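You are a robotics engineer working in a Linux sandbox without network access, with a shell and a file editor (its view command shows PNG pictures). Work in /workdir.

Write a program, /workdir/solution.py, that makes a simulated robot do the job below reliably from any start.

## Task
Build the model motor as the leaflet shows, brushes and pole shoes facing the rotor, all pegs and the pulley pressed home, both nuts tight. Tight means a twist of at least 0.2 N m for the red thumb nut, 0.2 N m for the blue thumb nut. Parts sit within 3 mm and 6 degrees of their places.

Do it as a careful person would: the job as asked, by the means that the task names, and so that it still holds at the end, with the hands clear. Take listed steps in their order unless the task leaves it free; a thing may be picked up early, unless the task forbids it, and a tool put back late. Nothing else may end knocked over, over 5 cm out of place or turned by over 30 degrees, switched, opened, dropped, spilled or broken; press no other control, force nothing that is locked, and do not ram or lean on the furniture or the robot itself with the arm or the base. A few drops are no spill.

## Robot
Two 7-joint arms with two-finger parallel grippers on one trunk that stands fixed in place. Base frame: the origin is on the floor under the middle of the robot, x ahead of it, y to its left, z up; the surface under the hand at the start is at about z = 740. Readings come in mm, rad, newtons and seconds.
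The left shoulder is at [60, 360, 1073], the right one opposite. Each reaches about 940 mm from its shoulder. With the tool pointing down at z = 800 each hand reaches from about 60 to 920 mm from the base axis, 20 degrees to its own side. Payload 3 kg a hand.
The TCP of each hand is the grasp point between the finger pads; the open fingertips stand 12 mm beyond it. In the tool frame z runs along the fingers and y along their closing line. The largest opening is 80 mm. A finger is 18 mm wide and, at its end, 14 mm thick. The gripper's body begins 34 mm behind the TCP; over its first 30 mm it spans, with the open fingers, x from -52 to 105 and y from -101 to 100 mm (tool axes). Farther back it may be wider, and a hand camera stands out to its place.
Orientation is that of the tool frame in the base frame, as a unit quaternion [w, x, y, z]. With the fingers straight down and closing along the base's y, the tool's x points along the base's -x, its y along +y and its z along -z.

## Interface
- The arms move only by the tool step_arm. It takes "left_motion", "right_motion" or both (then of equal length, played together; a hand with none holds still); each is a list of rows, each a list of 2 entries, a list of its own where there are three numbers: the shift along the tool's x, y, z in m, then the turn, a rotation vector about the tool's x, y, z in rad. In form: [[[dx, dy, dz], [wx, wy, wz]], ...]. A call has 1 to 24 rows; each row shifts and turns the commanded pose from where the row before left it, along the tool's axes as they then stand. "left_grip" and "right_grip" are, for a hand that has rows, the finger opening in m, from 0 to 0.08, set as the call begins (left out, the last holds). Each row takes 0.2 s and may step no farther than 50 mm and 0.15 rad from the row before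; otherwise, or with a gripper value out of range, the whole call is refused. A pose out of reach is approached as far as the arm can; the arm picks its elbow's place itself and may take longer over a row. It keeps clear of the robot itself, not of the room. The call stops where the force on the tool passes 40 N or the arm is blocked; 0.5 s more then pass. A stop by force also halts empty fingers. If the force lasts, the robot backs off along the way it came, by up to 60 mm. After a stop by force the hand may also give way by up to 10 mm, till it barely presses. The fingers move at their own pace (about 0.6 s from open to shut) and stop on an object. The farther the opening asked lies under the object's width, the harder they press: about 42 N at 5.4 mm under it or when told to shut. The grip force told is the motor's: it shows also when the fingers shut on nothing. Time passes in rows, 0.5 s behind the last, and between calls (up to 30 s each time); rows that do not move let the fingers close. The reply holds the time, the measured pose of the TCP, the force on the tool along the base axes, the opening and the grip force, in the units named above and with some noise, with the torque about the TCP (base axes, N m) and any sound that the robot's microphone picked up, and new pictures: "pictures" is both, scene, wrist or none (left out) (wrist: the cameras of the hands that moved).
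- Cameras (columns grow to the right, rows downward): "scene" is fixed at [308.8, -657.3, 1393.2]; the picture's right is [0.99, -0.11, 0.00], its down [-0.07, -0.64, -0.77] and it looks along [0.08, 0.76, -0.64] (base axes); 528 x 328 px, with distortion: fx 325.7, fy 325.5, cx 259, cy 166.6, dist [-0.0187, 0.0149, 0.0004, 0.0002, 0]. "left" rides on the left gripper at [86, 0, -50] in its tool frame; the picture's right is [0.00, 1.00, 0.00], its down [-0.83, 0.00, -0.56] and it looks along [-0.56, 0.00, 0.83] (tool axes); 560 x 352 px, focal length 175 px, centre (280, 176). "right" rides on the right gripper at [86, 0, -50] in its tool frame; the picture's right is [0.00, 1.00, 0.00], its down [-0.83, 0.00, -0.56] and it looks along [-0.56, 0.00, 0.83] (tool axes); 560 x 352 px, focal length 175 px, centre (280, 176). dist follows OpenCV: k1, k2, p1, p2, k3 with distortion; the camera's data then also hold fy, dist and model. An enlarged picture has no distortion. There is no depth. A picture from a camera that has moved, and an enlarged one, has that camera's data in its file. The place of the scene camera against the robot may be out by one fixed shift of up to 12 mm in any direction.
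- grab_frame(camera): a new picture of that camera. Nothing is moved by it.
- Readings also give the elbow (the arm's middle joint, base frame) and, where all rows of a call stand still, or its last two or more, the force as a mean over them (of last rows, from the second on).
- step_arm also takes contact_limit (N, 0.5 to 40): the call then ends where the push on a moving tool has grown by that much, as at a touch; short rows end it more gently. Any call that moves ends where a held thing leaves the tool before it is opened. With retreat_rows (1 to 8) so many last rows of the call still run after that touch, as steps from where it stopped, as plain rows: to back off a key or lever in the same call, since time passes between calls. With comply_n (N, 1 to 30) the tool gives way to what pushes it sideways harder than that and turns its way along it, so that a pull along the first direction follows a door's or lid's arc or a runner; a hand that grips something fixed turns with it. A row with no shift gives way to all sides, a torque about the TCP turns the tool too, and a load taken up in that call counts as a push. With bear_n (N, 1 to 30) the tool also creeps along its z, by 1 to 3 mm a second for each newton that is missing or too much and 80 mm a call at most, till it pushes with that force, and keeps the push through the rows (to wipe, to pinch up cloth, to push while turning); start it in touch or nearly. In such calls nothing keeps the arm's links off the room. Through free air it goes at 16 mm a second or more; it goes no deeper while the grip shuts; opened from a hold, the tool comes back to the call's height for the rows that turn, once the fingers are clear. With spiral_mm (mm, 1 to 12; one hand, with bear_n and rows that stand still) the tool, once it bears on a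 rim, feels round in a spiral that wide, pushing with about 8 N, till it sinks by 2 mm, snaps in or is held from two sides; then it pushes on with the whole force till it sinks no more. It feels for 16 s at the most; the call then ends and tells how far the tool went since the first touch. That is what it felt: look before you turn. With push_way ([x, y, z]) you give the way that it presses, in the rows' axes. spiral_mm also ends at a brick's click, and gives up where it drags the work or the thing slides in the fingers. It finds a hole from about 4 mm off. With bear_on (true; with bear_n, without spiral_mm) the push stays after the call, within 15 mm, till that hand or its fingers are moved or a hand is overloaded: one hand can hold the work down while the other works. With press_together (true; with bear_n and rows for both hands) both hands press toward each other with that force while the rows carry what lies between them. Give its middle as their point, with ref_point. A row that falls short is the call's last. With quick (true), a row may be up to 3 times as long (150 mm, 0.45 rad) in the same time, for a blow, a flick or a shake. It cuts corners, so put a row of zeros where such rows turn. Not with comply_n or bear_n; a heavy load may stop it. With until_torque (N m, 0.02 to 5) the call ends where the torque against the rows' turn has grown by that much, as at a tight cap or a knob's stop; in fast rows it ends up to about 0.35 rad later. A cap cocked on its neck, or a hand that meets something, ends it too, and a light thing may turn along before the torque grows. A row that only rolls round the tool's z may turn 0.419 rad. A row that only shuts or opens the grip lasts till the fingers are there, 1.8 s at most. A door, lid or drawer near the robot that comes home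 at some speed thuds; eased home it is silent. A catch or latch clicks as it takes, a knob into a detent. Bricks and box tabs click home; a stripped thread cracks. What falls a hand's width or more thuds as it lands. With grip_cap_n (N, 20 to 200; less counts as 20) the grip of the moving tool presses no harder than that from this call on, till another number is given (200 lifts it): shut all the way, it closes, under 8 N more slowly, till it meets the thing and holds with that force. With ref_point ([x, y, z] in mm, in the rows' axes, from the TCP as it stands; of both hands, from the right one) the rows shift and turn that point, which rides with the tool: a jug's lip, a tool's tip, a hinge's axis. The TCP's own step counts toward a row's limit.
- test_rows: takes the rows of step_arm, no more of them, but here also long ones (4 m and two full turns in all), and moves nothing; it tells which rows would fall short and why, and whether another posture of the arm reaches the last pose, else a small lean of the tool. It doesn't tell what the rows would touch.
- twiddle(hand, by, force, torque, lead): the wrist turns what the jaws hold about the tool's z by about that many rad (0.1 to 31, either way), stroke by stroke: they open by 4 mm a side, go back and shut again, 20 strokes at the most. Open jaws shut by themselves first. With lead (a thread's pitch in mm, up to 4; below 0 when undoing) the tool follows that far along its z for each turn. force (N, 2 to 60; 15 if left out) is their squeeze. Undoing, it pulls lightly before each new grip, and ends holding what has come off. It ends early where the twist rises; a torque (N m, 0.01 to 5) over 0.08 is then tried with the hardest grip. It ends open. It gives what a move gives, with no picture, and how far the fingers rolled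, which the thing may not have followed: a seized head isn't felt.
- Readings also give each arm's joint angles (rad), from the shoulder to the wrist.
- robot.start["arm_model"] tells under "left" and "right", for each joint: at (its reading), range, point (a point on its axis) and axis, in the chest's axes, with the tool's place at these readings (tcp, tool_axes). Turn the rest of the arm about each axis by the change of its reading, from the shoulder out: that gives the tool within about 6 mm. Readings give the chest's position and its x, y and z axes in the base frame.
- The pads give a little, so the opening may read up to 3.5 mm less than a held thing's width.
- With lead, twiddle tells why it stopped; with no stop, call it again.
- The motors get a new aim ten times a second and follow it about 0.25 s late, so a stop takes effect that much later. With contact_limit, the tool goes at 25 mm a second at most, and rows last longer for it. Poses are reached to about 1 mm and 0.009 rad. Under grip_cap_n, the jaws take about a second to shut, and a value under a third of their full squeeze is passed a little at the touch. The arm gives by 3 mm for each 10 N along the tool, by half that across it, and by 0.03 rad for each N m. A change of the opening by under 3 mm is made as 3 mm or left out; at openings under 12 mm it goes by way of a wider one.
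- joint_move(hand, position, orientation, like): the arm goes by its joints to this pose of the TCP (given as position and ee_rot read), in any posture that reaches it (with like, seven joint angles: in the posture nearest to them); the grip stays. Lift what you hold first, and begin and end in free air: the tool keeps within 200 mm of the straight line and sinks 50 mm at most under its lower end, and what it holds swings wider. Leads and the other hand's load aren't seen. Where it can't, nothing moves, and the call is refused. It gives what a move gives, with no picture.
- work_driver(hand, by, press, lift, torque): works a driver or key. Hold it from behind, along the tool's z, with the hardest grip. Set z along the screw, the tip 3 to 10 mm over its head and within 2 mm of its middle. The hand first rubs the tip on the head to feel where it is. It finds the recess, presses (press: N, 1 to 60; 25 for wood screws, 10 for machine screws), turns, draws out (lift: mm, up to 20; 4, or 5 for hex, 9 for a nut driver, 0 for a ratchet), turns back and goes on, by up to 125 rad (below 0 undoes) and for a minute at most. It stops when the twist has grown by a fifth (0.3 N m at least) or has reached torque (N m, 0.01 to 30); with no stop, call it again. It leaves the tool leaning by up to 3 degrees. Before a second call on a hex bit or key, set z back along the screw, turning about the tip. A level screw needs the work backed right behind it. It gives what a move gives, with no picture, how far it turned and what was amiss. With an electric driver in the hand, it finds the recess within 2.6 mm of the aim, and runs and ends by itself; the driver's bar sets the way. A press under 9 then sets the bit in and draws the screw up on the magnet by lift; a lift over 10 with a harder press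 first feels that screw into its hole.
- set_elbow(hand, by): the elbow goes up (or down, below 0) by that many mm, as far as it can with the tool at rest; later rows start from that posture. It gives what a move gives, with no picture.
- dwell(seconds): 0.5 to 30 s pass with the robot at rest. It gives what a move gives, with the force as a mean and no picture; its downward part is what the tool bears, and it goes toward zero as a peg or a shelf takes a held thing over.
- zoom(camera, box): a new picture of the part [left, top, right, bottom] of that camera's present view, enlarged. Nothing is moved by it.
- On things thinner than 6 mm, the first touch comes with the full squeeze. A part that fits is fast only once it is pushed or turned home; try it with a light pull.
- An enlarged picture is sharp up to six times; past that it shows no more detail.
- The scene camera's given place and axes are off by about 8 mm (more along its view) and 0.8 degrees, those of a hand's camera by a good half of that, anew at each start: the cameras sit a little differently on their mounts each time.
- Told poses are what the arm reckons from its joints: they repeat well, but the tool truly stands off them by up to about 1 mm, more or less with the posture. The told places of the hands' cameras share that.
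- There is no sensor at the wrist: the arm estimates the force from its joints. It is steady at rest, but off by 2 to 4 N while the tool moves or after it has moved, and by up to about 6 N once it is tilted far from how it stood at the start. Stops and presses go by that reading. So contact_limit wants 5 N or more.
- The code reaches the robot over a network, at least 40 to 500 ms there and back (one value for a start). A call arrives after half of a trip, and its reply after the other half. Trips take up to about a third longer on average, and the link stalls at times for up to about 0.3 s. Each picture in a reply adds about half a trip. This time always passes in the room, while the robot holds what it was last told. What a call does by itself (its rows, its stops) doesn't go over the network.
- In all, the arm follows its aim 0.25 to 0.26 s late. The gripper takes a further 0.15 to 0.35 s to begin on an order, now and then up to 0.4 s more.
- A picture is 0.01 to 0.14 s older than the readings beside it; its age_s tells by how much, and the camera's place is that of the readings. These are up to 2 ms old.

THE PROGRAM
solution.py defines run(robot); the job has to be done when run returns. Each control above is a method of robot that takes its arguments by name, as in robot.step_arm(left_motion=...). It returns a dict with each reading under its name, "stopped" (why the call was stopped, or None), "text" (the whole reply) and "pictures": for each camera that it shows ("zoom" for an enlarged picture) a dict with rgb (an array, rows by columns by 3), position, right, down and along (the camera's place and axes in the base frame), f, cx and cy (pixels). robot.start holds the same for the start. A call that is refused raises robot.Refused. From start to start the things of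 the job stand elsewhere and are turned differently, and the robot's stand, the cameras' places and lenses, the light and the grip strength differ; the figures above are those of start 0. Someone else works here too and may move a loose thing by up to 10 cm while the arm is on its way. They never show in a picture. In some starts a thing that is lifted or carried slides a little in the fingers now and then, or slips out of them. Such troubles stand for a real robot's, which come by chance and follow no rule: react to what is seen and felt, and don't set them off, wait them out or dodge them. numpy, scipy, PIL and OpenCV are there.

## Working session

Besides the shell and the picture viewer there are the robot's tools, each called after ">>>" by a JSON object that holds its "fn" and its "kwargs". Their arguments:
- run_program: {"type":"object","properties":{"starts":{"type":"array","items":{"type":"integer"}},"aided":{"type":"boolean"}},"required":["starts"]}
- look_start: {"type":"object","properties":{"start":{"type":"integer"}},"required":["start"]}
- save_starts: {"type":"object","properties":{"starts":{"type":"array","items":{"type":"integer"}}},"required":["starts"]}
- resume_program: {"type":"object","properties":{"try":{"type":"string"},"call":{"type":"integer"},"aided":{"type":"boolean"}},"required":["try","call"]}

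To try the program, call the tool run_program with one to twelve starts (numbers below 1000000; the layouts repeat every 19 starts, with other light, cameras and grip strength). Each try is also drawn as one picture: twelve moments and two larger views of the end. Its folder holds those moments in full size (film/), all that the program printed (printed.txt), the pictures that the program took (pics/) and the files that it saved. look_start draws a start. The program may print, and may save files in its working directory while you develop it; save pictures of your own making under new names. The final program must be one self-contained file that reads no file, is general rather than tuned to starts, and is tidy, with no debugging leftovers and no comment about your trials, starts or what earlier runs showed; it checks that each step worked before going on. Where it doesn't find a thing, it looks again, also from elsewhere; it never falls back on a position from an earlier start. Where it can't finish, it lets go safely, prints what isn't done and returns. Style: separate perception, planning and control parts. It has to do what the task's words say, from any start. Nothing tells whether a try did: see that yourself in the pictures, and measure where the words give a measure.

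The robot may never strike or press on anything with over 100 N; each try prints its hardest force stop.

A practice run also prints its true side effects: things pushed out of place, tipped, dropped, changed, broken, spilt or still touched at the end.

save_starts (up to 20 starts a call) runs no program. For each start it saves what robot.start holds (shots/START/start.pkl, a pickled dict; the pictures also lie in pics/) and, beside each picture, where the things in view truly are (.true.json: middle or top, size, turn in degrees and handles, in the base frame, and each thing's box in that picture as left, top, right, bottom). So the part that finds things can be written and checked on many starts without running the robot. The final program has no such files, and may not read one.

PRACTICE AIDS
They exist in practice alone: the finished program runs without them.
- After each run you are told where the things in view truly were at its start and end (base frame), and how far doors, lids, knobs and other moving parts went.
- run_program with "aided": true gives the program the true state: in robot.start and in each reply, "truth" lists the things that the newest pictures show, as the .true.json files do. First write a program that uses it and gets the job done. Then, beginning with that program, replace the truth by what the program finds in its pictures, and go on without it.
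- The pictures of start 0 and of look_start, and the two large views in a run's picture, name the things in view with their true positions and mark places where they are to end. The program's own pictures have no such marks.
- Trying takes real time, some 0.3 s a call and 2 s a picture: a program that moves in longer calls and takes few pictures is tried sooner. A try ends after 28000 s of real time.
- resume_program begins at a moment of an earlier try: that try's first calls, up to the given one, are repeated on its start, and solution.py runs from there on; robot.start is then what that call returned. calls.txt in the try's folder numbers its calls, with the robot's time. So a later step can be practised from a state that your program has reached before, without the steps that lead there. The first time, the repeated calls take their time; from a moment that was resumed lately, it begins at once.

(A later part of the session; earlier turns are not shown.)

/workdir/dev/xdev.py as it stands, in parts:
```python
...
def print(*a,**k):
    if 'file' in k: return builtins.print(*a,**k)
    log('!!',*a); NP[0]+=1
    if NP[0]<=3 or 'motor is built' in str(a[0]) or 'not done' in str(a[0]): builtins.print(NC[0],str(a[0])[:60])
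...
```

```bash
cd /workdir; ls runs/034_start42 | grep -E "seat|motor"; W=220 dev/lg 034_start42 "^ 51[0-9]" "^ 63[0-9]" | head -170
```

```text
v0187_motor.jpg
v0191_motor.jpg
v0199_seat.jpg
v0325_motor.jpg
v0329_motor.jpg
v0337_seat.jpg
v0357_motor.jpg
v0361_motor.jpg
v0368_seat.jpg
v0429_motor.jpg
v0433_motor.jpg
v0442_seat.jpg
v0524_motor.jpg
v0528_motor.jpg
v0536_seat.jpg
v0575_motor.jpg
v0580_motor.jpg
v0586_motor.jpg
v0600_motor.jpg
v0605_motor.jpg
v0611_motor.jpg
v0623_seat.jpg
v0664_motor.jpg
v0668_motor.jpg
v0676_seat.jpg
v0720_motor.jpg
v0724_motor.jpg
v0733_seat.jpg
v0769_motor.jpg
v0773_motor.jpg
v0781_seat.jpg
v0818_motor.jpg
v0822_motor.jpg
v0830_seat.jpg
v0857_motor.jpg
v0861_motor.jpg
v0868_seat.jpg
v0890_motor.jpg
v0894_motor.jpg
v0901_seat.jpg
v0922_motor.jpg
v0926_motor.jpg
v0933_seat.jpg
v0952_motor.jpg
v0956_motor.jpg
v1006_seat.jpg
v1025_motor.jpg
v1029_motor.jpg
v1068_seat.jpg
 510 817.3 step r contact_limi=7.0 [458.7 -14.3 921.7] F [-2.5 -2.2  2.4] w 56.2 
  look 512 True sup 0.83/125 [-0.1 -0.4  0.2][ 0.2 -0.   0.1]
 513 821.2 step r contact_limi=7.0 [451.2  15.2 906.5] F [-3.1  0.6  2.1] w 56.2 
 514 823.1 step r right_grip=0.0 [451.3  15.  906.5] F [-2.8  0.7  1.9] w 47.9 
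 515 824.8 step l left_grip=0.022 [452.2  27.9 909.2] F [ 0.1 -0.1 -0.2] w 22.0 
 516 826.8 step l  [464.6  79.1 937.2] F [ 0.4 -1.3 -1.5] w 22.0 
  load 518 slid=False sup 0.78/123 [ 0.  -0.1 -0.3][-0.  -0.3  0. ]
  placing white cap 0s r w47.5 tcp[-2.  0. 11.] tilt30 str0.0 at[ 450. -210.  814.]
 519 832.1 join l  [ 450.4  639.  1010.1] F [-0.3  0.  -1. ] w 22.0 
 520 834.0 join r  [ 449.9 -209.8  900.3] F [-1.9  0.7  1.8] w 47.9 
 521 835.1 step r  [ 449.8 -209.7  869.6] F [-1.7  0.8  0.3] w 47.9 
  load 523 slid=False sup 0.85/120 [ 0.2 -0.  -0.1][-0.1 -0.5  0. ]
  motor 524 True sup 0.79/732 [0.2 0.4 0.1][-0.  -0.1 -0. ] [ 450.48 -149.76  761.78]
 525 840.1 step r contact_limi=7.0 [ 451.  -209.4  831.3] F [-0.1  0.   1.6] w 47.9 
  load 527 slid=False sup 0.84/120 [ 0.1 -0.  -0.1][-0.  -0.1  0. ]
  motor 528 True sup 0.79/452 [-0.  -0.   0.1][-0. -0.  0.] [ 450.43 -149.75  761.87]
 529 844.9 step r contact_limi=14 [ 450.5 -209.4  820.5] F [-3.6  1.4  8.8] w 47.9 
 530 847.1 step r  [ 450.2 -209.4  815.7] F [-6.2  1.6 23.8] w 47.9  heard: snap
 531 849.2 step r  [ 450.4 -209.3  815.3] F [-0.3  1.6 -4.7] w 47.9 
 532 852.1 step r right_grip=0.056 [ 450.2 -209.6  813.2] F [-1.1  0.3  1.1] w 56.2 
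 533 853.9 step r  [ 450.8 -229.6  850.7] F [-3.1  0.5  0.1] w 56.2 
  seat 536 proud=-0.24 sup 0.80 0.78 base [0.2 0.  0.2][ 0. -0.  0.] felt [-0.3 -0.   1.1]
== 5 pulley call 536
  picking pulley 2s r w34 tcp[0. 0. 4.] tilt0 str0.3 at[ 396. -470.  766.]
 537 864.1 join r  [ 395.7 -470.1  850.7] F [-0.7  1.  -0.2] w 56.2 
 538 865.5 step r right_grip=0.042 [ 395.9 -470.1  850.7] F [-0.8  1.  -0.3] w 42.1 
  look 540 True sup 0.88/155 [-0.4 -0.   0. ][-0.  0. -0.]
 541 868.6 step r  [ 395.9 -470.7  805.6] F [0.2 0.6 0.9] w 42.1 
  look 543 True sup 0.88/143 [-0.2  0.   0.3][-0.1  0.   0.1]
 544 873.0 step r contact_limi=7.0 [ 395.2 -470.4  765.9] F [-0.8  0.3  1.1] w 42.1 
 545 874.9 step r right_grip=0.0 [ 395.2 -470.4  766. ] F [-0.8  0.3  1.2] w 33.1 
 546 876.5 step r contact_limi=16 [ 395.5 -470.5  778. ] F [-1.5  0.8 -0.7] w 33.1 
 547 878.1 step r  [ 395.1 -470.2  810.7] F [ 0.9  0.1 -1.2] w 33.1 
  load 549 slid=True sup 0.89/139 [ 0.1 -0.2  0.1][  -0.6   -0.6 -180. ]
  placing pulley 0s None
  handover pulley 2s None
  laying pulley 0s r w34 tcp[0. 0. 4.] tilt0 str0.0 at[ 476. -355.  781.]
 550 883.5 join r  [ 475.8 -355.1  881.1] F [-0.4  0.4 -0.1] w 33.1 
 551 884.7 step r  [ 475.9 -354.6  851. ] F [-0.6 -0.5  0. ] w 33.1 
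 552 887.9 step r contact_limi=7.0 [ 476.  -355.1  795.8] F [-0.3 -0.8  0.7] w 33.1 
 553 890.5 step r contact_limi=7.0 [ 475.8 -355.6  780.8] F [-0.6  1.4  2.3] w 33.1 row 8: TOUCH
 554 891.7 step r right_grip=0.042 [ 475.8 -355.6  780.8] F [-0.7  1.3  2.4] w 42.1 
 555 893.5 step r  [ 475.5 -355.   825.9] F [-1.   0.9 -0.4] w 42.1 
  look 557 True sup 0.84/175 [-4.7 -0.4  0.2][-0.1 -0.2 -0. ]
!! the pulley has to be taken afresh
  picking pulley 3s r w34 tcp[0. 0. 0.] tilt0 str0.0 at[ 471. -356.  777.]
 558 903.1 join r  [ 470.8 -355.7  892. ] F [-0.7  0.1 -0.9] w 42.1 
 559 904.3 step r right_grip=0.042 [ 470.5 -356.3  862.7] F [-0.6 -0.1  1.4] w 42.1 
  look 561 True sup 0.75/168 [ 0.5 -0.2  0.1][-0.2  0.  -0. ]
 562 907.4 step r  [ 471.8 -355.1  817.4] F [-2.2  0.6  1. ] w 42.1 
  look 564 True sup 0.77/158 [ 0.1  0.2 -0.3][-0.1  0.1  0. ]
 565 911.7 step r contact_limi=7.0 [ 470.9 -355.7  776.9] F [ 0.7 -0.1  1.3] w 42.1 
 566 913.6 step r right_grip=0.0 [ 470.8 -355.7  776.6] F [ 0.7 -0.2  1.2] w 32.8 
 567 915.2 step r contact_limi=16 [ 470.8 -355.8  788.7] F [-0.3 -0.1 -0.8] w 32.8 
 568 916.7 step r  [ 471.1 -355.9  821. ] F [-0.3  0.7  0.4] w 32.8 
  load 570 slid=False sup 0.95/121 [-0.1 -0.2  0. ][-0.   0.2 -0. ]
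  placing pulley 0s r w34 tcp[-0. -0. -1.] tilt0 str0.0 at[ 450. -232.  797.]
 571 920.1 join r  [ 450.9 -249.2  867.7] F [-0.1 -0.2 -0.3] w 32.8 
 572 921.3 step r  [ 450.5 -249.9  837.2] F [-0.3  0.1  1.8] w 32.8 
  load 574 slid=False sup 0.93/121 [-0. -0.  0.][-0.  0. -0.]
  motor 575 True sup 0.55/335 [ 0.2 -0.1 -0.5][-0.   0.1 -0. ] [ 450.39 -150.06  761.7 ]
 576 925.9 join l  [597.5 299.5 940.1] F [ 0.3 -0.2 -0.1] w 22.0 
 577 928.8 join l  [451.2 -75.5 852.4] F [-0.4 -0.1 -0.2] w 22.0 
 578 930.9 step l left_grip=0.056 [450.3 -76.4 852.3] F [1.3 0.  0.4] w 56.2 
  motor 580 True sup 0.79/504 [-0.4 -0.5  0.2][ 0.1  0.1 -0. ] [ 449.82 -149.7   761.81]
 581 935.8 step l contact_limi=7.0 [449.5 -75.4 802.8] F [ 0.6 -0.8  0.3] w 56.2 
 582 937.6 step l left_grip=0.0 [449.7 -75.4 803.1] F [ 0.5 -0.8 -0.2] w 47.9 
 583 940.2 step r contact_limi=7.0 [ 449.9 -249.8  797.4] F [-0.2  0.1  0.6] w 32.8 
  load 585 slid=False sup 0.90/121 [ 0. -0.  0.][-0.  0. -0.]
  motor 586 True sup 0.59/288 [0.4 0.6 0.1][-0.  -0.1  0. ] [ 450.38 -150.16  761.81]
 587 945.2 step r contact_limi=14 [ 450.1 -242.1  796.3] F [-0.9  0.3  0.6] w 32.8 row 8: TOUCH
 588 962.6 step r bear_n=15 push_way=[-1.0, -0.002, 0.013] spiral_mm=4 [ 449.8 -240.2  799.9] F [-3.5 -9.1 -0.3] w 32.8  the right tool went since the first touch: [0.2, 0.9, 3.4]
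 589 964.4 step r contact_limi=9.0 [ 451.  -244.9  798.1] F [-0.3  0.1 -0.1] w 32.8 
 590 966.4 step r  [ 451.  -245.7  827.6] F [-0.5  1.6 -0.6] w 32.8 
 591 967.6 step l left_grip=0.062 [449.8 -74.6 803.3] F [ 0.3 -1.   0. ] w 61.9 
 592 969.4 step l  [449.9 -74.5 863.3] F [ 0.9 -1.4 -0.4] w 61.9 
!! the pulley does not go in
  placing pulley 0s r w34 tcp[-0. -0. -1.] tilt1 str0.0 at[ 450. -232.  797.]
 593 972.3 join l  [595.8 302.1 945.4] F [ 0.   0.  -0.9] w 61.9 
 594 974.4 join l  [ 449.6  639.5 1009.5] F [ 0.1 -0.1  1.1] w 61.9 
 595 975.7 step r  [ 450.1 -245.8  857.6] F [ 0.1  0.8 -0.6] w 32.8 
 596 976.8 join r  [ 450.1 -250.3  866.9] F [ 0.   0.7 -2. ] w 32.8 
 597 978.0 step r  [ 450.3 -250.1  836.9] F [-0.6  0.1  2.1] w 32.8 
  load 599 slid=False sup 0.94/121 [-0.  0.  0.][-0.   0.1 -0. ]
  motor 600 True sup 0.58/329 [-0.6 -0.1 -0.1][-0.   0.   0.1] [ 450.23 -149.55  761.73]
 601 982.5 join l  [597.1 299.5 940.5] F [0.5 0.4 1. ] w 61.9 
 602 984.6 join l  [449.5 -76.8 852.8] F [ 0.8 -2.8  0.4] w 61.9 
 603 986.7 step l left_grip=0.056 [449.9 -75.9 852.6] F [ 1.8 -2.6  1.3] w 56.2 
  motor 605 True sup 0.82/501 [-0.6 -0.2  0.3][-0.   0.1 -0. ] [ 449.98 -148.98  761.89]
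 606 991.5 step l contact_limi=7.0 [450.  -74.9 802.8] F [ 0.7 -1.1  0. ] w 56.2 
 607 993.4 step l left_grip=0.0 [449.9 -74.8 802.8] F [ 0.5 -1.3  0.1] w 47.9 
 608 996.0 step r contact_limi=7.0 [ 450.3 -248.8  797.1] F [-1.8  1.9  1.4] w 32.8 
  load 610 slid=False sup 0.88/119 [ 0. -0. -0.][-0.  0. -0.]
  motor 611 True sup 0.51/289 [0.4 0.3 0.1][-0.  -0.1  0. ] [ 450.21 -149.51  761.76]
 612 1000.9 step r contact_limi=14 [ 449.6 -240.8  796.9] F [ 0.1 -0.9  0.8] w 32.8 row 7: TOUCH
 613 1008.1 step r bear_n=15 push_way=[-1.0, 0.005, 0.017] spiral_mm=4 [ 449.5 -230.   797.6] F [-1.2 -3.4  1.1] w 32.8 row 3: it sank and bears again, or is held from two sides; the commanded pose is now the measured on
 614 1009.7 step r  [ 449.1 -229.2  797.5] F [ -1.3 -16.6   2.5] w 32.8 
 615 1011.1 step r  [ 449.1 -226.8  797.4] F [ -2.2 -21.9   1.5] w 32.8  heard: snap
 616 1012.5 step r  [ 449.3 -227.2  797.4] F [-2.1 -4.9 -0.5] w 32.8 
 617 1014.2 step r right_grip=0.042 [ 449.9 -226.2  797.5] F [-1.2  0.8 -1.2] w 41.8 
 618 1016.0 step r  [ 449.3 -227.1  837.4] F [-1.1  0.1  0.1] w 41.8 
 619 1017.2 step l left_grip=0.062 [449.6 -73.1 803.3] F [ 0.  -0.6  1.1] w 61.9 
 620 1019.0 step l  [449.7 -72.5 863.1] F [ 0.9 -1.3 -0.2] w 61.9 
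  seat 623 proud=-0.65 sup 0.74 0.62 base [-2.6 -0.1  0.3][ 0.1  0.  -0.1] felt [-4.  -0.9  0.5]
== 6 yellow brush holder call 623
  picking yellow brush holder 5s l w25.5 tcp[ 7.  0. 18.] tilt15 str0.0 at[429. 186. 754.]
 624 1026.7 step r  [ 449.6 -226.7  867.6] F [0.  0.4 1.2] w 41.8 
 625 1029.2 join r  [ 449.2 -640.3 1010. ] F [-0.3  0.2 -0.1] w 41.8 
 626 1033.2 join l  [450.9 185.3 836.2] F [-0.2 -1.7  0.5] w 61.9 
 627 1034.5 step l left_grip=0.034 [450.9 185.2 836.1] F [-0.3 -1.7  0.5] w 33.8 
  look 629 True sup 0.92/166 [ 0.8 -0.3 -0.1][-0.2 -0.5 -0. ]
```

```bash
cd /workdir; cat src/b_kit.py
```

```text
# ======================================================================================
# The kit. Every part is described as it stands in the finished motor: z up, x along the
# rotor towards the pulley, the origin in the middle of the face that it sits on.
# ======================================================================================

TABLE = 740.0
BASE_HEIGHT = 22.0
AXIS_HEIGHT = 35.5
HOLDER_HEIGHT = 20.0
LEAFLET_PANEL = 100.5
ALONG_X = turn("y", 90)


def peg(x, y, length):
    return lathe([(2, 0), (2, 1.6 - length), (0.8, -length)], "metal", shift(x, y), sides=12)


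def post_shape(colour):
    solids = [box((-7, 7), (-24, 24), (0, 27), colour), box((-7, 7), (-8.3, 8.3), (27, 31.3), "brass")]
    strokes = [(np.array([x, y, 27.0]), np.array([x, 8.3 * np.sign(y), 27]), unit([x, 0, 0]))
               for x in (-7, 7) for y in (-24, 24)]
    cheek = [(4.5, 31.3), (8.3, 31.3), (8.3, 41), (6.6, 41), (4.5, 38.4)]
    for side in (-1, 1):
        solids += [box((-7, 7), (8.3 * side, 24 * side), (27, 41), colour), peg(0, 15 * side, 14),
                   Solid([(x, y * side, z) for x in (-7, 7) for y, z in cheek], "brass")]
        strokes += circle(np.array([0, 15 * side, 41]), 4.0)
    return Shape(solids, strokes)


def cap_shape(colour):
    return Shape([box((-6.7, 6.7), (-23.7, 23.7), (0.3, 14.7), colour), peg(0, -15, 10), peg(0, 15, 10)])


def brush_shape(colour):
    return Shape([box((-6.75, 6.75), (-12.75, 12.75), (0.25, 47.75), colour), peg(0, -7, 14), peg(0, 7, 14),
                  box((-4, 4), (13, 19), (32, 40), "brass"), box((-3, 3), (19, 23.3), (33, 39), "black")])


def shoe_shape(colour):
    lip = [[(11, 38), (11, 56), (13.5, 56), (13.5, 46)], [(13.5, 46), (13.5, 56), (19, 56), (19, 53.5)]]
    solids = [box((-18, 18), (-11, 11), (0, 56), colour), peg(-9.5, 0, 14), peg(9.5, 0, 14),
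              lathe([(7.9, 56), (7.9, 82.5), (6.5, 84)], "iron"),
              lathe([(2.8, 84), (2.8, 102), (2, 103)], "metal", sides=12)]
    solids += [Solid([(x, y, z) for x in (-18, 18) for y, z in piece], colour, outline=False) for piece in lip]
    rim = [(11, 38), (13.5, 46), (19, 53.5), (19, 56), (11, 56)]
    strokes = [(np.array([x, *a]), np.array([x, *b]), unit([x, 0, 0])) for x in (-18, 18) for a, b in zip(rim, rim[1:])]
    strokes += [(np.array([-18, 19, 56.0]), np.array([18, 19, 56.0]), facing) for facing in (UP, unit([0, 1, -0.5]))]
    return Shape(solids, strokes)


def rotor_shape():
    def drum(profile, colour):
        return lathe(profile, colour, ALONG_X)

    return Shape([drum([(20, -10), (20, 30)], "iron"), drum([(3, -87), (4, -86), (4, 85), (3, 86)], "metal"),
                  drum([(7, -66), (7, -61)], "brass"), drum([(7, 45), (7, 50)], "brass"),
                  drum([(8.8, -50), (8.8, -26)], "copper"),
                  drum([(12, -18), (16.3, -15.3), (18, -13), (18, -10)], "copper"),
                  drum([(18, 30), (18, 33), (16.3, 35.3), (12, 38)], "copper")])


def pulley_shape():
    profiles = [[(17, -8), (17, -6), (13, -2)], [(13, -2), (13, 2)], [(13, 2), (17, 6), (17, 8)]]
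    return Shape([lathe(profile, "orange", ALONG_X, sides=32) for profile in profiles],
                 circle(np.array([0, 0, -8.0]), 5.1, -1, ALONG_X))


def coil_shape():
    return Shape([lathe([(18.5, 0), (18.5, 2)], "black", sides=32), lathe([(17, 2), (17, 25)], "copper", sides=32),
                  lathe([(18.5, 25), (18.5, 27)], "black", sides=32)],
                 circle(np.array([0, 0, 27.0]), 8.5) + circle(np.zeros(3), 8.5, -1))


def bridge_shape():
    holes = [circle(np.array([0, y, z]), 3.8, facing) for y in (-33, 33) for z, facing in ((10, 1), (0, -1))]
    return Shape([box((-12, 12), (-47, 47), (0, 10), "metal")], sum(holes, []))


def nut_shape(colour):
    return Shape([lathe([(12.7, 4), (12.7, 14)], colour, sides=32), lathe([(7, 0), (7, 4)], colour, sides=16)],
                 circle(np.array([0, 0, 14.0]), 3.1) + circle(np.zeros(3), 3.1, -1))


SOCKETS = [(x, y * side, 0.0) for x, y in ((-74, 15), (58, 15), (-38, 26), (-38, 40), (0.5, 33), (19.5, 33))
           for side in (-1, 1)]


# Changes of pose after which the base's outline or its markings look much the same from afar.
BASE_LOOK_ALIKES = [np.eye(4), turn("z", 180), shift(-16) @ turn("z", 180), shift(16) @ turn("z", 180), shift(14), shift(-14)]


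def base_shape():
    strokes = [stroke for socket in SOCKETS for stroke in circle(np.array(socket), 2.6)]
    for x, y, half_x, half_y in ((-74, 0, 8.5, 25.5), (58, 0, 8.5, 25.5), (-38, -33, 9, 15), (-38, 33, 9, 15),
                                 (10, -33, 20, 13), (10, 33, 20, 13)):
        strokes += rectangle((x, y, 0), half_x, half_y) + rectangle((x, y, 0), half_x - 1.6, half_y - 1.6)
    return Shape([box((-95, 95), (-65, 65), (-BASE_HEIGHT, 0), "grey")], strokes, spacing=2.5)


def holder_shape():
    return Shape([box((-56, 56), (-70, 70), (0, HOLDER_HEIGHT), "wood")], spacing=2.5)


def leaflet_foot_shape():
    """The lowest row of the leaflet's pictures on its sloping stand; x points to the stand's back."""
    slope = turn("y", -60)
    lines = [((s, -201), (s, 201)) for s in (13.3, 100.4)] + [((6, -210), (6, 210))]
    lines += [((13.3, y), (100.4, y)) for y in (-210, *LEAFLET_PANEL * np.arange(-2, 3), 210)]
    strokes = [(carry(slope, (*a, 0)), carry(slope, (*b, 0)), slope[:3, 2]) for a, b in lines]
    strip = [(x, y, z) for x, z in ((3, 5.2), (52, 90), (52, 5.2)) for y in (-210, 210)]
    return Shape([Solid(strip, "white", outline=False)], strokes, spacing=4)


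def leaflet_shape():
    return Shape([Solid([(x, y, z) for x, z in ((0, 0), (153, 265), (196, 0)) for y in (-210, 210)], "white")], spacing=4)


def rotor_rest_shape():
    """In the frame of the rotor that lies on it."""
    return Shape([box((-85, 90), (-22, 22), (-30, -24), "wood")]
                 + [box((x - 5, x + 5), (side * 4.5, side * 13.5), (-24, 3), "wood") for x in (-74, 58) for side in (-1, 1)],
                 spacing=2.5)


def pulley_rest_shape():
    """In the frame of the pulley that stands on it."""
    return Shape([box((-24, 24), (-24, 24), (-22, -12), "wood")], spacing=2.5)


HALF_TURN = [np.eye(4), turn("z", 180)]


def round_about(axis, step=15):
    return [turn(axis, degrees) for degrees in range(0, 360, step)]


@dataclass(eq=False)
class Thing:
    """Something on the table, and where it is believed to be.

    rests: the ways it usually lies, as (its axis that points up, height of its lowest point).
    twins: the turns that leave it looking the same. last_seen: where it was before it went missing.
    headings: the range of degrees by which it may be turned on the table.
    """
    name: str
    shape: Shape
    rests: list
    twins: list
    frame: np.ndarray = None
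    headings = (0, 360)
    last_seen = None
    mounted = False

    @property
    def body(self):
        return self.shape, self.frame

    @property
    def middle(self):
        return carry(self.frame, self.shape.middle)

    @property
    def corners(self):
        return carry(self.frame, self.shape.corners)

    @property
    def cloud(self):
        return carry(self.frame, self.shape.cloud)

    def forget(self):
        if self.frame is not None:
            self.last_seen, self.frame = self.middle, None

    def rest_near(self, frame, distance, degrees):
        """A pose within these bounds of the given one in which it lies in a usual way, or None."""
        middle = carry(frame, self.shape.middle)
        for (up, lift), twin, level in itertools.product(self.rests, self.twins, (0, HOLDER_HEIGHT)):
            leaning = (frame @ twin)[:3, :3] @ up
            if leaning[2] > np.cos(np.radians(degrees)):
                resting = pose(middle, rotation_of(np.cross(leaning, UP))) @ pose(-middle) @ frame
                rise = TABLE + level + lift - carry(resting, self.shape.corners)[:, 2].min()
                if abs(rise) < distance:
                    return shift(z=rise) @ resting
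        return None

    def lies_at_rest(self):
        return self.rest_near(self.frame, 1.5, 2.2) is not None


@dataclass(eq=False)
class Part(Thing):
    """A part of the motor.

    seat: its pose on the base. travel: how far it slides home along way, once it has entered.
    fit: "pressed", "loose" or "screwed". pinches: (point, closing axis, width) where jaws can hold it.
    span: how far apart along y two fingertips can bear on it to turn it on the table.
    fast: whether it has snapped home or is screwed tight. presses: how often it has borne the hardest push.
    """
    seat: np.ndarray = None
    travel: float = 0.0
    fit: str = "pressed"
    pinches: list = field(default_factory=list)
    way: np.ndarray = field(default_factory=lambda: -Z)
    span: float = 0.0
    fast = False
    presses = 0

    @property
    def goes_on_sideways(self):
        return self.way[2] == 0

    @property
    def sits_firmly(self):
        return self.fit == "pressed" and not self.goes_on_sideways


def motor_parts():
    """The parts in the order of the leaflet."""
    flat = [(X, 0), (-X, 0)]

    def post(colour, x):
        pinches = [((0, 0, z), Y, 48) for z in (8, 15, 22, 29, 35)] + [((0, 0, 20.5), Z, 41)]
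        pinches += [((0, y, z), X, 14) for y in (-15, 0, 15) for z in (9, 20)] + [((0, 15, 33), X, 14), ((0, -15, 33), X, 14)]
        return Part(f"{colour} post", post_shape(colour), flat[:1], HALF_TURN, None, shift(x), 14, "pressed", pinches)

    def cap(colour, x):
        pinches = [((0, 0, 7.5), Y, 47.5), ((0, 0, 7.5), Z, 14.5)] + [((0, y, 7.5), X, 13.5) for y in (-14, 0, 14)]
        return Part(f"{colour} cap", cap_shape(colour), flat[:1], HALF_TURN, None, shift(x, 0, 41), 10, "pressed", pinches)

    def brush(colour, side):
        pinches = [((0, 0, z), Y, 25.5) for z in (8, 14, 20)] + [((0, 0, z), X, 13.5) for z in (10, 25, 40)]
        seat = shift(-38, 33 * side) @ turn("z", 90 + 90 * side)
        return Part(f"{colour} brush holder", brush_shape(colour), flat, [np.eye(4)], None, seat, 14, "pressed", pinches)

    def shoe(colour, side):
        pinches = [((0, 0, z), X, 36) for z in (10, 22, 34, 46)] + [((0, 0, z), Y, 22) for z in (12, 26)]
        pinches += [((0, 0, 72), turn("z", degrees)[:3, 0], 15.8) for degrees in (0, 45, 90, 135)]
        rests = [(Y, 0), (unit([0, -1, 0.145]), 0)]
        seat = shift(10, 33 * side) @ turn("z", 90 + 90 * side)
        return Part(f"{colour} pole shoe", shoe_shape(colour), rests, [np.eye(4)], None, seat, 14, "pressed", pinches)

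    def coil(name, side):
        twins = [flip @ spin for flip in (np.eye(4), shift(z=27) @ turn("x", 180)) for spin in round_about("z")]
        pinches = [((0, 0, 13.5), Y, 37), ((0, 0, 13.5), Z, 27)]
        return Part(name, coil_shape(), [(Z, 0)], twins, None, shift(10, 33 * side, 56), 28, "loose", pinches)

    def nut(colour, side):
        return Part(f"{colour} nut", nut_shape(colour), [(Z, 0)], round_about("z"), None, shift(10, 33 * side, 94),
                    9, "screwed", [((0, 0, 9), Y, 25.5)])

    rotor = Part("rotor", rotor_shape(), [(Z, 10), (Z, 0)], round_about("x"), None, shift(z=AXIS_HEIGHT), 10, "loose",
                 [((10, 0, 0), Y, 40)])
    pulley = Part("pulley", pulley_shape(), [(Z, 5), *flat], round_about("x"), None, shift(82, 0, AXIS_HEIGHT), 12,
                  "pressed", [((0, 0, 0), Y, 34), ((0, 0, 5), X, 16)], -X)
    twins = [flip @ spin for flip in (np.eye(4), shift(z=10) @ turn("x", 180)) for spin in HALF_TURN]
    bridge = Part("bridge", bridge_shape(), [(Z, 0)], twins, None, shift(10, 0, 84), 19, "loose",
                  [((0, y, z), X, 24) for y in (0, -14, 14, -28, 28, -40, 40, -47, 47) for z in (3.5, 6.5)]
                  + [((0, 0, 5), Z, 10)], span=56)
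    return [post("black", -74), post("white", 58), rotor, cap("black", -74), cap("white", 58), pulley,
            brush("yellow", -1), brush("green", 1), shoe("red", -1), shoe("blue", 1),
            coil("first coil", 1), coil("second coil", -1), bridge, nut("red", -1), nut("blue", 1)]


# The hand as boxes (x, y and z ranges) in the tool frame: body, rear block, camera, its rod, wrist.
HAND_BODY = [(-20, 20, -101, 101, -48, -34), (-26, 26, -102, 102, -70, -48), (-32, 32, -102, 102, -150, -70),
             (-52, -20, -17, 17, -82, -45), (70, 108, -17, 17, -84, -46), (25, 75, -8, 8, -104, -66),
             (-46, 46, -46, 46, -215, -105)]
FINGER = [(-9, 9, 0, 15, -7, 12), (-10, 10, 9, 21, -16, -7), (-11, 11, 12, 27.5, -34, -16)]


def finger_boxes(opening):
    half = opening / 2
    return [(x0, x1, *sorted((side * (half + y0), side * (half + y1))), z0, z1)
            for side in (-1, 1) for x0, x1, y0, y1, z0, z1 in FINGER]


@functools.lru_cache(maxsize=None)
def hand_shape(opening, with_camera=True):
    """The hand at a whole-numbered opening; without the camera it is what that camera sees of it."""
    boxes = np.array(finger_boxes(opening) + (HAND_BODY if with_camera else HAND_BODY[:3]), float)
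    if not with_camera:
        boxes += (-1, 1) * 3
    return Shape([box(*b.reshape(3, 2), "hand") for b in boxes], spacing=4)
```

```bash
cd /workdir; cat > dev/t.py <<'EOF'
import cv2, numpy as np, sys
names=sys.argv[2:]
ims=[cv2.imread(f'/workdir/runs/{sys.argv[1]}/{n}') for n in names]
print([i.shape for i in ims])
ims=[cv2.resize(i,(700,440)) for i in ims]
while len(ims)%2: ims.append(np.zeros_like(ims[0]))
cv2.imwrite('/workdir/tmp/a.png', np.vstack([np.hstack(ims[i:i+2]) for i in range(0,len(ims),2)]))
EOF
cp dev/t.py dev/tl.py; python3 dev/tl.py 034_start42 v0536_seat.jpg v0575_motor.jpg v0600_motor.jpg v0623_seat.jpg v0818_motor.jpg v1068_seat.jpg; cat dev/xdev.py; cat dev/rep.py
```

```text
[(352, 560, 3), (352, 560, 3), (352, 560, 3), (352, 560, 3), (352, 560, 3), (352, 560, 3)]
# ---- development wrapper: logging, overlays, checkpoints ----
import pickle, os, time, glob, traceback, builtins
from PIL import Image
np.set_printoptions(precision=2,suppress=True,linewidth=220)
LOG=open('log.txt','w',buffering=1)
def log(*a): print(*a,file=LOG)
CFG=eval(open('/workdir/dev/cfg.txt').read())
NC=[0]; NP=[0]; JOB=[None]; TRUTH={}
def rel(a,b):
    d=inverse(a)@b; return f'{np.round(d[:3,3],1)}{np.round(np.degrees(vector_of(d[:3,:3])),1)}'
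def wrel(a,b,shape):
    return f'{np.round(carry(b,shape.middle)-carry(a,shape.middle),1)}{np.round(np.degrees(vector_of(b[:3,:3]@a[:3,:3].T)),1)}'
def print(*a,**k):
    if 'file' in k: return builtins.print(*a,**k)
    log('!!',*a); NP[0]+=1
    if NP[0]<=3 or 'motor is built' in str(a[0]) or 'not done' in str(a[0]): builtins.print(NC[0],str(a[0])[:60])
class Proxy:
    def __init__(s,r,start): s.r=r; s.start=start; s.Refused=r.Refused
    def __getattr__(s,n):
        f=getattr(s.r,n)
        def g(**k):
            try: r=f(**k)
            except s.Refused as e: NC[0]+=1; log(NC[0],n,'REFUSED',str(e)[:40],JOB[0].mover.arms[k.get('hand','left')].joints,np.array(k.get('like',0)),np.array(k.get('position',0))); raise
            NC[0]+=1
            for t in r.get('truth',[]) or []: TRUTH[t['name']]=t
            if n not in('zoom','grab_frame','dwell'):
                h=k.get('hand') or ('left' if 'left_motion' in k else 'right')
                o={a:(np.round(b,3).tolist() if a!='hand' else b) for a,b in k.items() if a not in('left_motion','right_motion','hand','like','orientation','position')}
                ex=[l for l in r['text'].split('\n') if l and not l.startswith(('left','right','chest','clock','stopped','stops so far'))]
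                log(f" {NC[0]} {r['clock']} {n[:4]} {h[0]}",' '.join(f'{a[:12]}={b}' for a,b in o.items()),np.array(r[h+'_position']),'F',np.array(r[h+'_contact_force']),'w',r[h+'_gripper_width'],(r['stopped'] or '').replace('stopped in ','').replace(' (the readings are from after the stop); the commanded pose is now the measured one','').replace(' (right hand)','').replace(' (left hand)','').replace('the force on the tool changed by as much as was asked; the commanded pose now lies on the row','TOUCH@@').split('@@')[0][:130],*[e[:400] for e in ex])
            return r
        return g
def save_view(v,items,tag):
    im=v.rgb.copy()
    for shape,frame in items:
        idx=shape.edges_seen_from(carry(inverse(frame),v.camera[:3,3]))
        P=carry(frame,shape.edge_points[idx]); P=P[v.shows(P,[i for i in items if i[0] is not shape])]
        for u,w in v.project(P): cv2.circle(im,(int(round(u*16)),int(round(w*16))),10,(255,0,255),-1,cv2.LINE_AA,4)
    Image.fromarray(im).save(f'v{NC[0]:04d}_{tag}.jpg',quality=90)
    if CFG.get('keep'): pickle.dump(({'rgb':v.rgb,'f':v.focal,'cx':v.centre[0]+.5,'cy':v.centre[1]+.5},v.tool,v.camera,[f for _,f in items]),open(f'v{NC[0]:04d}_{tag}.pkl','wb'))
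LAST=[None]; PREV=[]
def wrap_(cls,name,fn):
    old=getattr(cls,name)
    setattr(cls,name,lambda self,*a,**k: fn(old,self,*a,**k))
def _pic(old,self,*a):
    LAST[:]=[old(self,*a)]; PREV[:]=[*PREV[-1:],LAST[0]]; return LAST[0]
wrap_(Arm,'picture',_pic)
def _cl(old,self,arm,part,views,*a):
    f=part.frame; r=old(self,arm,part,views,*a); s=edge_support(part.shape,views[-1:],part.frame,self.scene.bodies(part))
    log(f'  look {NC[0]} {r} sup {s[0]:.2f}/{s[1]:.0f}',wrel(f,part.frame,part.shape)); save_view(views[-1],[part.body],'look'); return r
wrap_(Lookout,'close_look',_cl)
def _ld(old,self,arm):
    g=arm.load.grasp.tool; p=arm.load.part
    try: r=old(self,arm)
    except Trouble:
        if p.frame is not None: save_view(LAST[0],[p.body],'load')
        raise
    F=LAST[0].tool@inverse(arm.load.grasp.tool); s=edge_support(p.shape,LAST,F,self.scene.bodies(p)); d=inverse(arm.load.grasp.tool)@g
    log(f'  load {NC[0]} slid={r} sup {s[0]:.2f}/{s[1]:.0f}',rel(np.eye(4),d)); save_view(LAST[0],[(p.shape,F)],'load'); return r
wrap_(Lookout,'check_load',_ld)
def _mo(old,self,arm,part,views):
    f=self.scene.base.frame; r=old(self,arm,part,views); m=self.scene.motor(); s=edge_support(m.shape,LAST,m.frame,[part.body])
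    log(f'  motor {NC[0]} {r} sup {s[0]:.2f}/{s[1]:.0f}',rel(f@part.seat,m.frame@part.seat),m.frame[:3,3]); save_view(LAST[0],[m.body,part.body],'motor'); return r
wrap_(Lookout,'check_motor',_mo)
def _se(old,self,arm,part):
    f=self.scene.base.frame; p0=part.frame; r=old(self,arm,part); m=self.scene.motor(); s=edge_support(part.shape,PREV[:1],part.frame,[m.body]); s2=edge_support(m.shape,LAST,m.frame,[part.body])
    log(f'  seat {NC[0]} proud={r if r is None else round(r,2)} sup {s[0]:.2f} {s2[0]:.2f} base',rel(f,m.frame),'felt',np.round(carry(inverse(f@part.seat),carry(p0,part.shape.middle))-part.shape.middle,1)); save_view(PREV[0],[m.body,part.body],'seat'); return r
wrap_(Lookout,'measure_seating',_se)
def desc(st): return st and f"{st.side[0]} w{st.grasp.width} tcp{np.round(st.grasp.tool[:3,3],0)} tilt{tilt_of(st.tool):.0f} str{st.cost:.1f} at{np.round(st.tool[:3,3])}"
for _n in('picking','placing','laying','handover','dragging','regripping'):
    def _pl(old,self,*a,_n=_n):
        t=time.time(); r=old(self,*a); log(f'  {_n} {a[0].name} {time.time()-t:.0f}s',[desc(x) for x in r] if isinstance(r,list) else (desc(r[0]),wrel(r[0].tool,r[1],a[0].shape)) if isinstance(r,tuple) else desc(r))
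        if r is None and _n!='placing': pickle.dump(state(JOB[0]),open(f'none{NC[0]}.pkl','wb'))
        return r
    wrap_(Planner,_n,_pl)
def _way(old,self,side,joints,target,goal,*a):
    r=old(self,side,joints,target,goal,*a)
    if r is None or r[0]>110 or len(r[1])>3: log('  way',r and (r[0],len(r[1])),joints,goal)
    return r
wrap_(Planner,'way',_way)
_fm=fit_mount
def fit_mount(*a):
    r=_fm(*a); log(f'  mount {r[0]:.2f}',rel(NOMINAL_MOUNT,r[1]),r[2][:3,3],round(np.degrees(np.arctan2(r[2][1,0],r[2][0,0])),1)); return r
_tb=Fitter.twist_borne
def _tb2(arm,way):
    r=_tb(arm,way); log('  twist',round(r,2),arm.moment); return r
Fitter.twist_borne=staticmethod(_tb2)
_find=find
def find(thing,*a):
    r=_find(thing,*a); log(f'  find {thing.name} {r[0]:.2f}',r[1] is not None and (np.round(carry(r[1],thing.shape.middle)),r[1][2,:3])); return r
def state(job):
    sc=job.scene
    return dict(n=NC[0],frames=[t.frame for t in [sc.base,*sc.holders,*sc.parts]],mounted=[p.mounted for p in sc.parts],fix=[(f.name,f.frame) for f in sc.fixtures],
      arms={s:(a.mount,a.aim) for s,a in job.mover.arms.items()},start=START[0])
def restore(sc,st):
    for t,f in zip([sc.base,*sc.holders,*sc.parts],st['frames']): t.frame=f
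    for p,m in zip(sc.parts,st['mounted']): p.mounted=m
    sc.fixtures=[Thing(n,globals()[n.replace(' ','_')+'_shape'](),[],[],f) for n,f in st['fix']]
class Halt(Exception): pass
def _mount(old,self,part):
    k=self.scene.parts.index(part); pickle.dump(state(self),open(f'ck{k}.pkl','wb')); log(f'== {k} {part.name} call {NC[0]}')
    if k>=CFG.get('stop',99): raise Halt
    return old(self,part)
wrap_(Job,'mount',_mount)
def _cg(old,self):
    pickle.dump(state(self),open('ck_s.pkl','wb')); log(f'== surveyed call {NC[0]}')
    if CFG.get('stop')==-1: raise Halt
    return old(self)
wrap_(Job,'clear_ground',_cg)
START=[None]
def run(robot):
    global ATTEMPTS
    ATTEMPTS=CFG.get('attempts',ATTEMPTS)
    st=CFG.get('resume') and pickle.load(open('/workdir/runs/'+CFG['resume']+'.pkl','rb'))
    START[0]=st['start'] if st else {**robot.start,'pictures':{k:{'rgb':np.broadcast_to(np.uint8(0),v['rgb'].shape),'f':v['f']} for k,v in robot.start['pictures'].items()}}
    global job
    job=JOB[0]=Job(Proxy(robot,START[0]))
    globals()["st"]=st
    if st:
        NC[0]=CFG.get('call',st['n']); restore(job.scene,st); r=robot.dwell(seconds=.5); NC[0]+=1
        for s,a in job.mover.arms.items(): a.read(r); a.mount,a.aim=st['arms'][s]
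        job.lookout.first_survey=lambda:None
        if not CFG.get('clear'): job.clear_ground=lambda:None
    if 'hook' in CFG: exec(open('/workdir/dev/'+CFG['hook']).read(),globals())
    try: job.run()
    except Halt: pass
    except Exception: log(traceback.format_exc()); builtins.print(traceback.format_exc()[-500:])
    pickle.dump(state(job),open('ck_end.pkl','wb')); log('== end',NC[0],time.process_time())
from off import *
def pic(run,n):
    fs=sorted([f for f in glob.glob(f'/workdir/runs/{run}/pics/*.json') if '/000_' not in f],key=lambda f:int(f.split('/')[-1].split('_')[0]))
    ns=[int(l.split()[0]) for l in open(f'/workdir/runs/{run}/calls.txt') if 'zoom' in l or 'grab_frame' in l]
    f=fs[ns.index(n)]; m=json.load(open(f)); m['rgb']=np.array(Image.open(f[:-4]+'png').convert('RGB')); m['kind']=f.split('_')[-1][:-5]; return m
def tool_of(m):
    return pose(m['position'],Rotation.from_matrix(np.column_stack([m['right'],m['down'],m['along']])).as_matrix())@inverse(NOMINAL_MOUNT)
def panos(run,upto=8,first_=0):
    """(side, Panorama, call) of a run, with the nominal mount"""
    out=[]; L=[l.split() for l in open(f'/workdir/runs/{run}/calls.txt')]
    for l in L:
        if 'grab_frame' in l and int(l[0])>=first_ and len(out)<upto:
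            n=int(l[0]); w=pic(run,n); P=[pic(run,n+k) for k in(1,2,3,4)]; T=[]; size=np.array(w['rgb'].shape[1::-1],float)
            for p,c in zip(P,((0.5,0),(1.5,0),(0.5,1),(1.5,1))):
                (a,b),(c_,d)=np.rint(np.array([c,np.add(c,1)])*size/3).astype(int)
                T.append(np.clip(p['rgb']*(w['rgb'][b:d,a:c_].mean()/p['rgb'].mean()),0,255).astype(np.uint8))
            whole={**P[0],'rgb':np.vstack([np.hstack(T[:2]),np.hstack(T[2:])])}; t=tool_of(P[0])
            out.append((w['kind'],Panorama(whole,white_of(w['rgb']),t,NOMINAL_MOUNT,[(hand_shape(80,False),t)]),n))
    return out
def views(run):
    st=pickle.load(open(f'/workdir/runs/{run}/ck_s.pkl','rb')); P=panos(run)
    for s,v,_ in P: v.camera=v.tool@st['arms'][s][0]
    return [v for _,v,_ in P]
```

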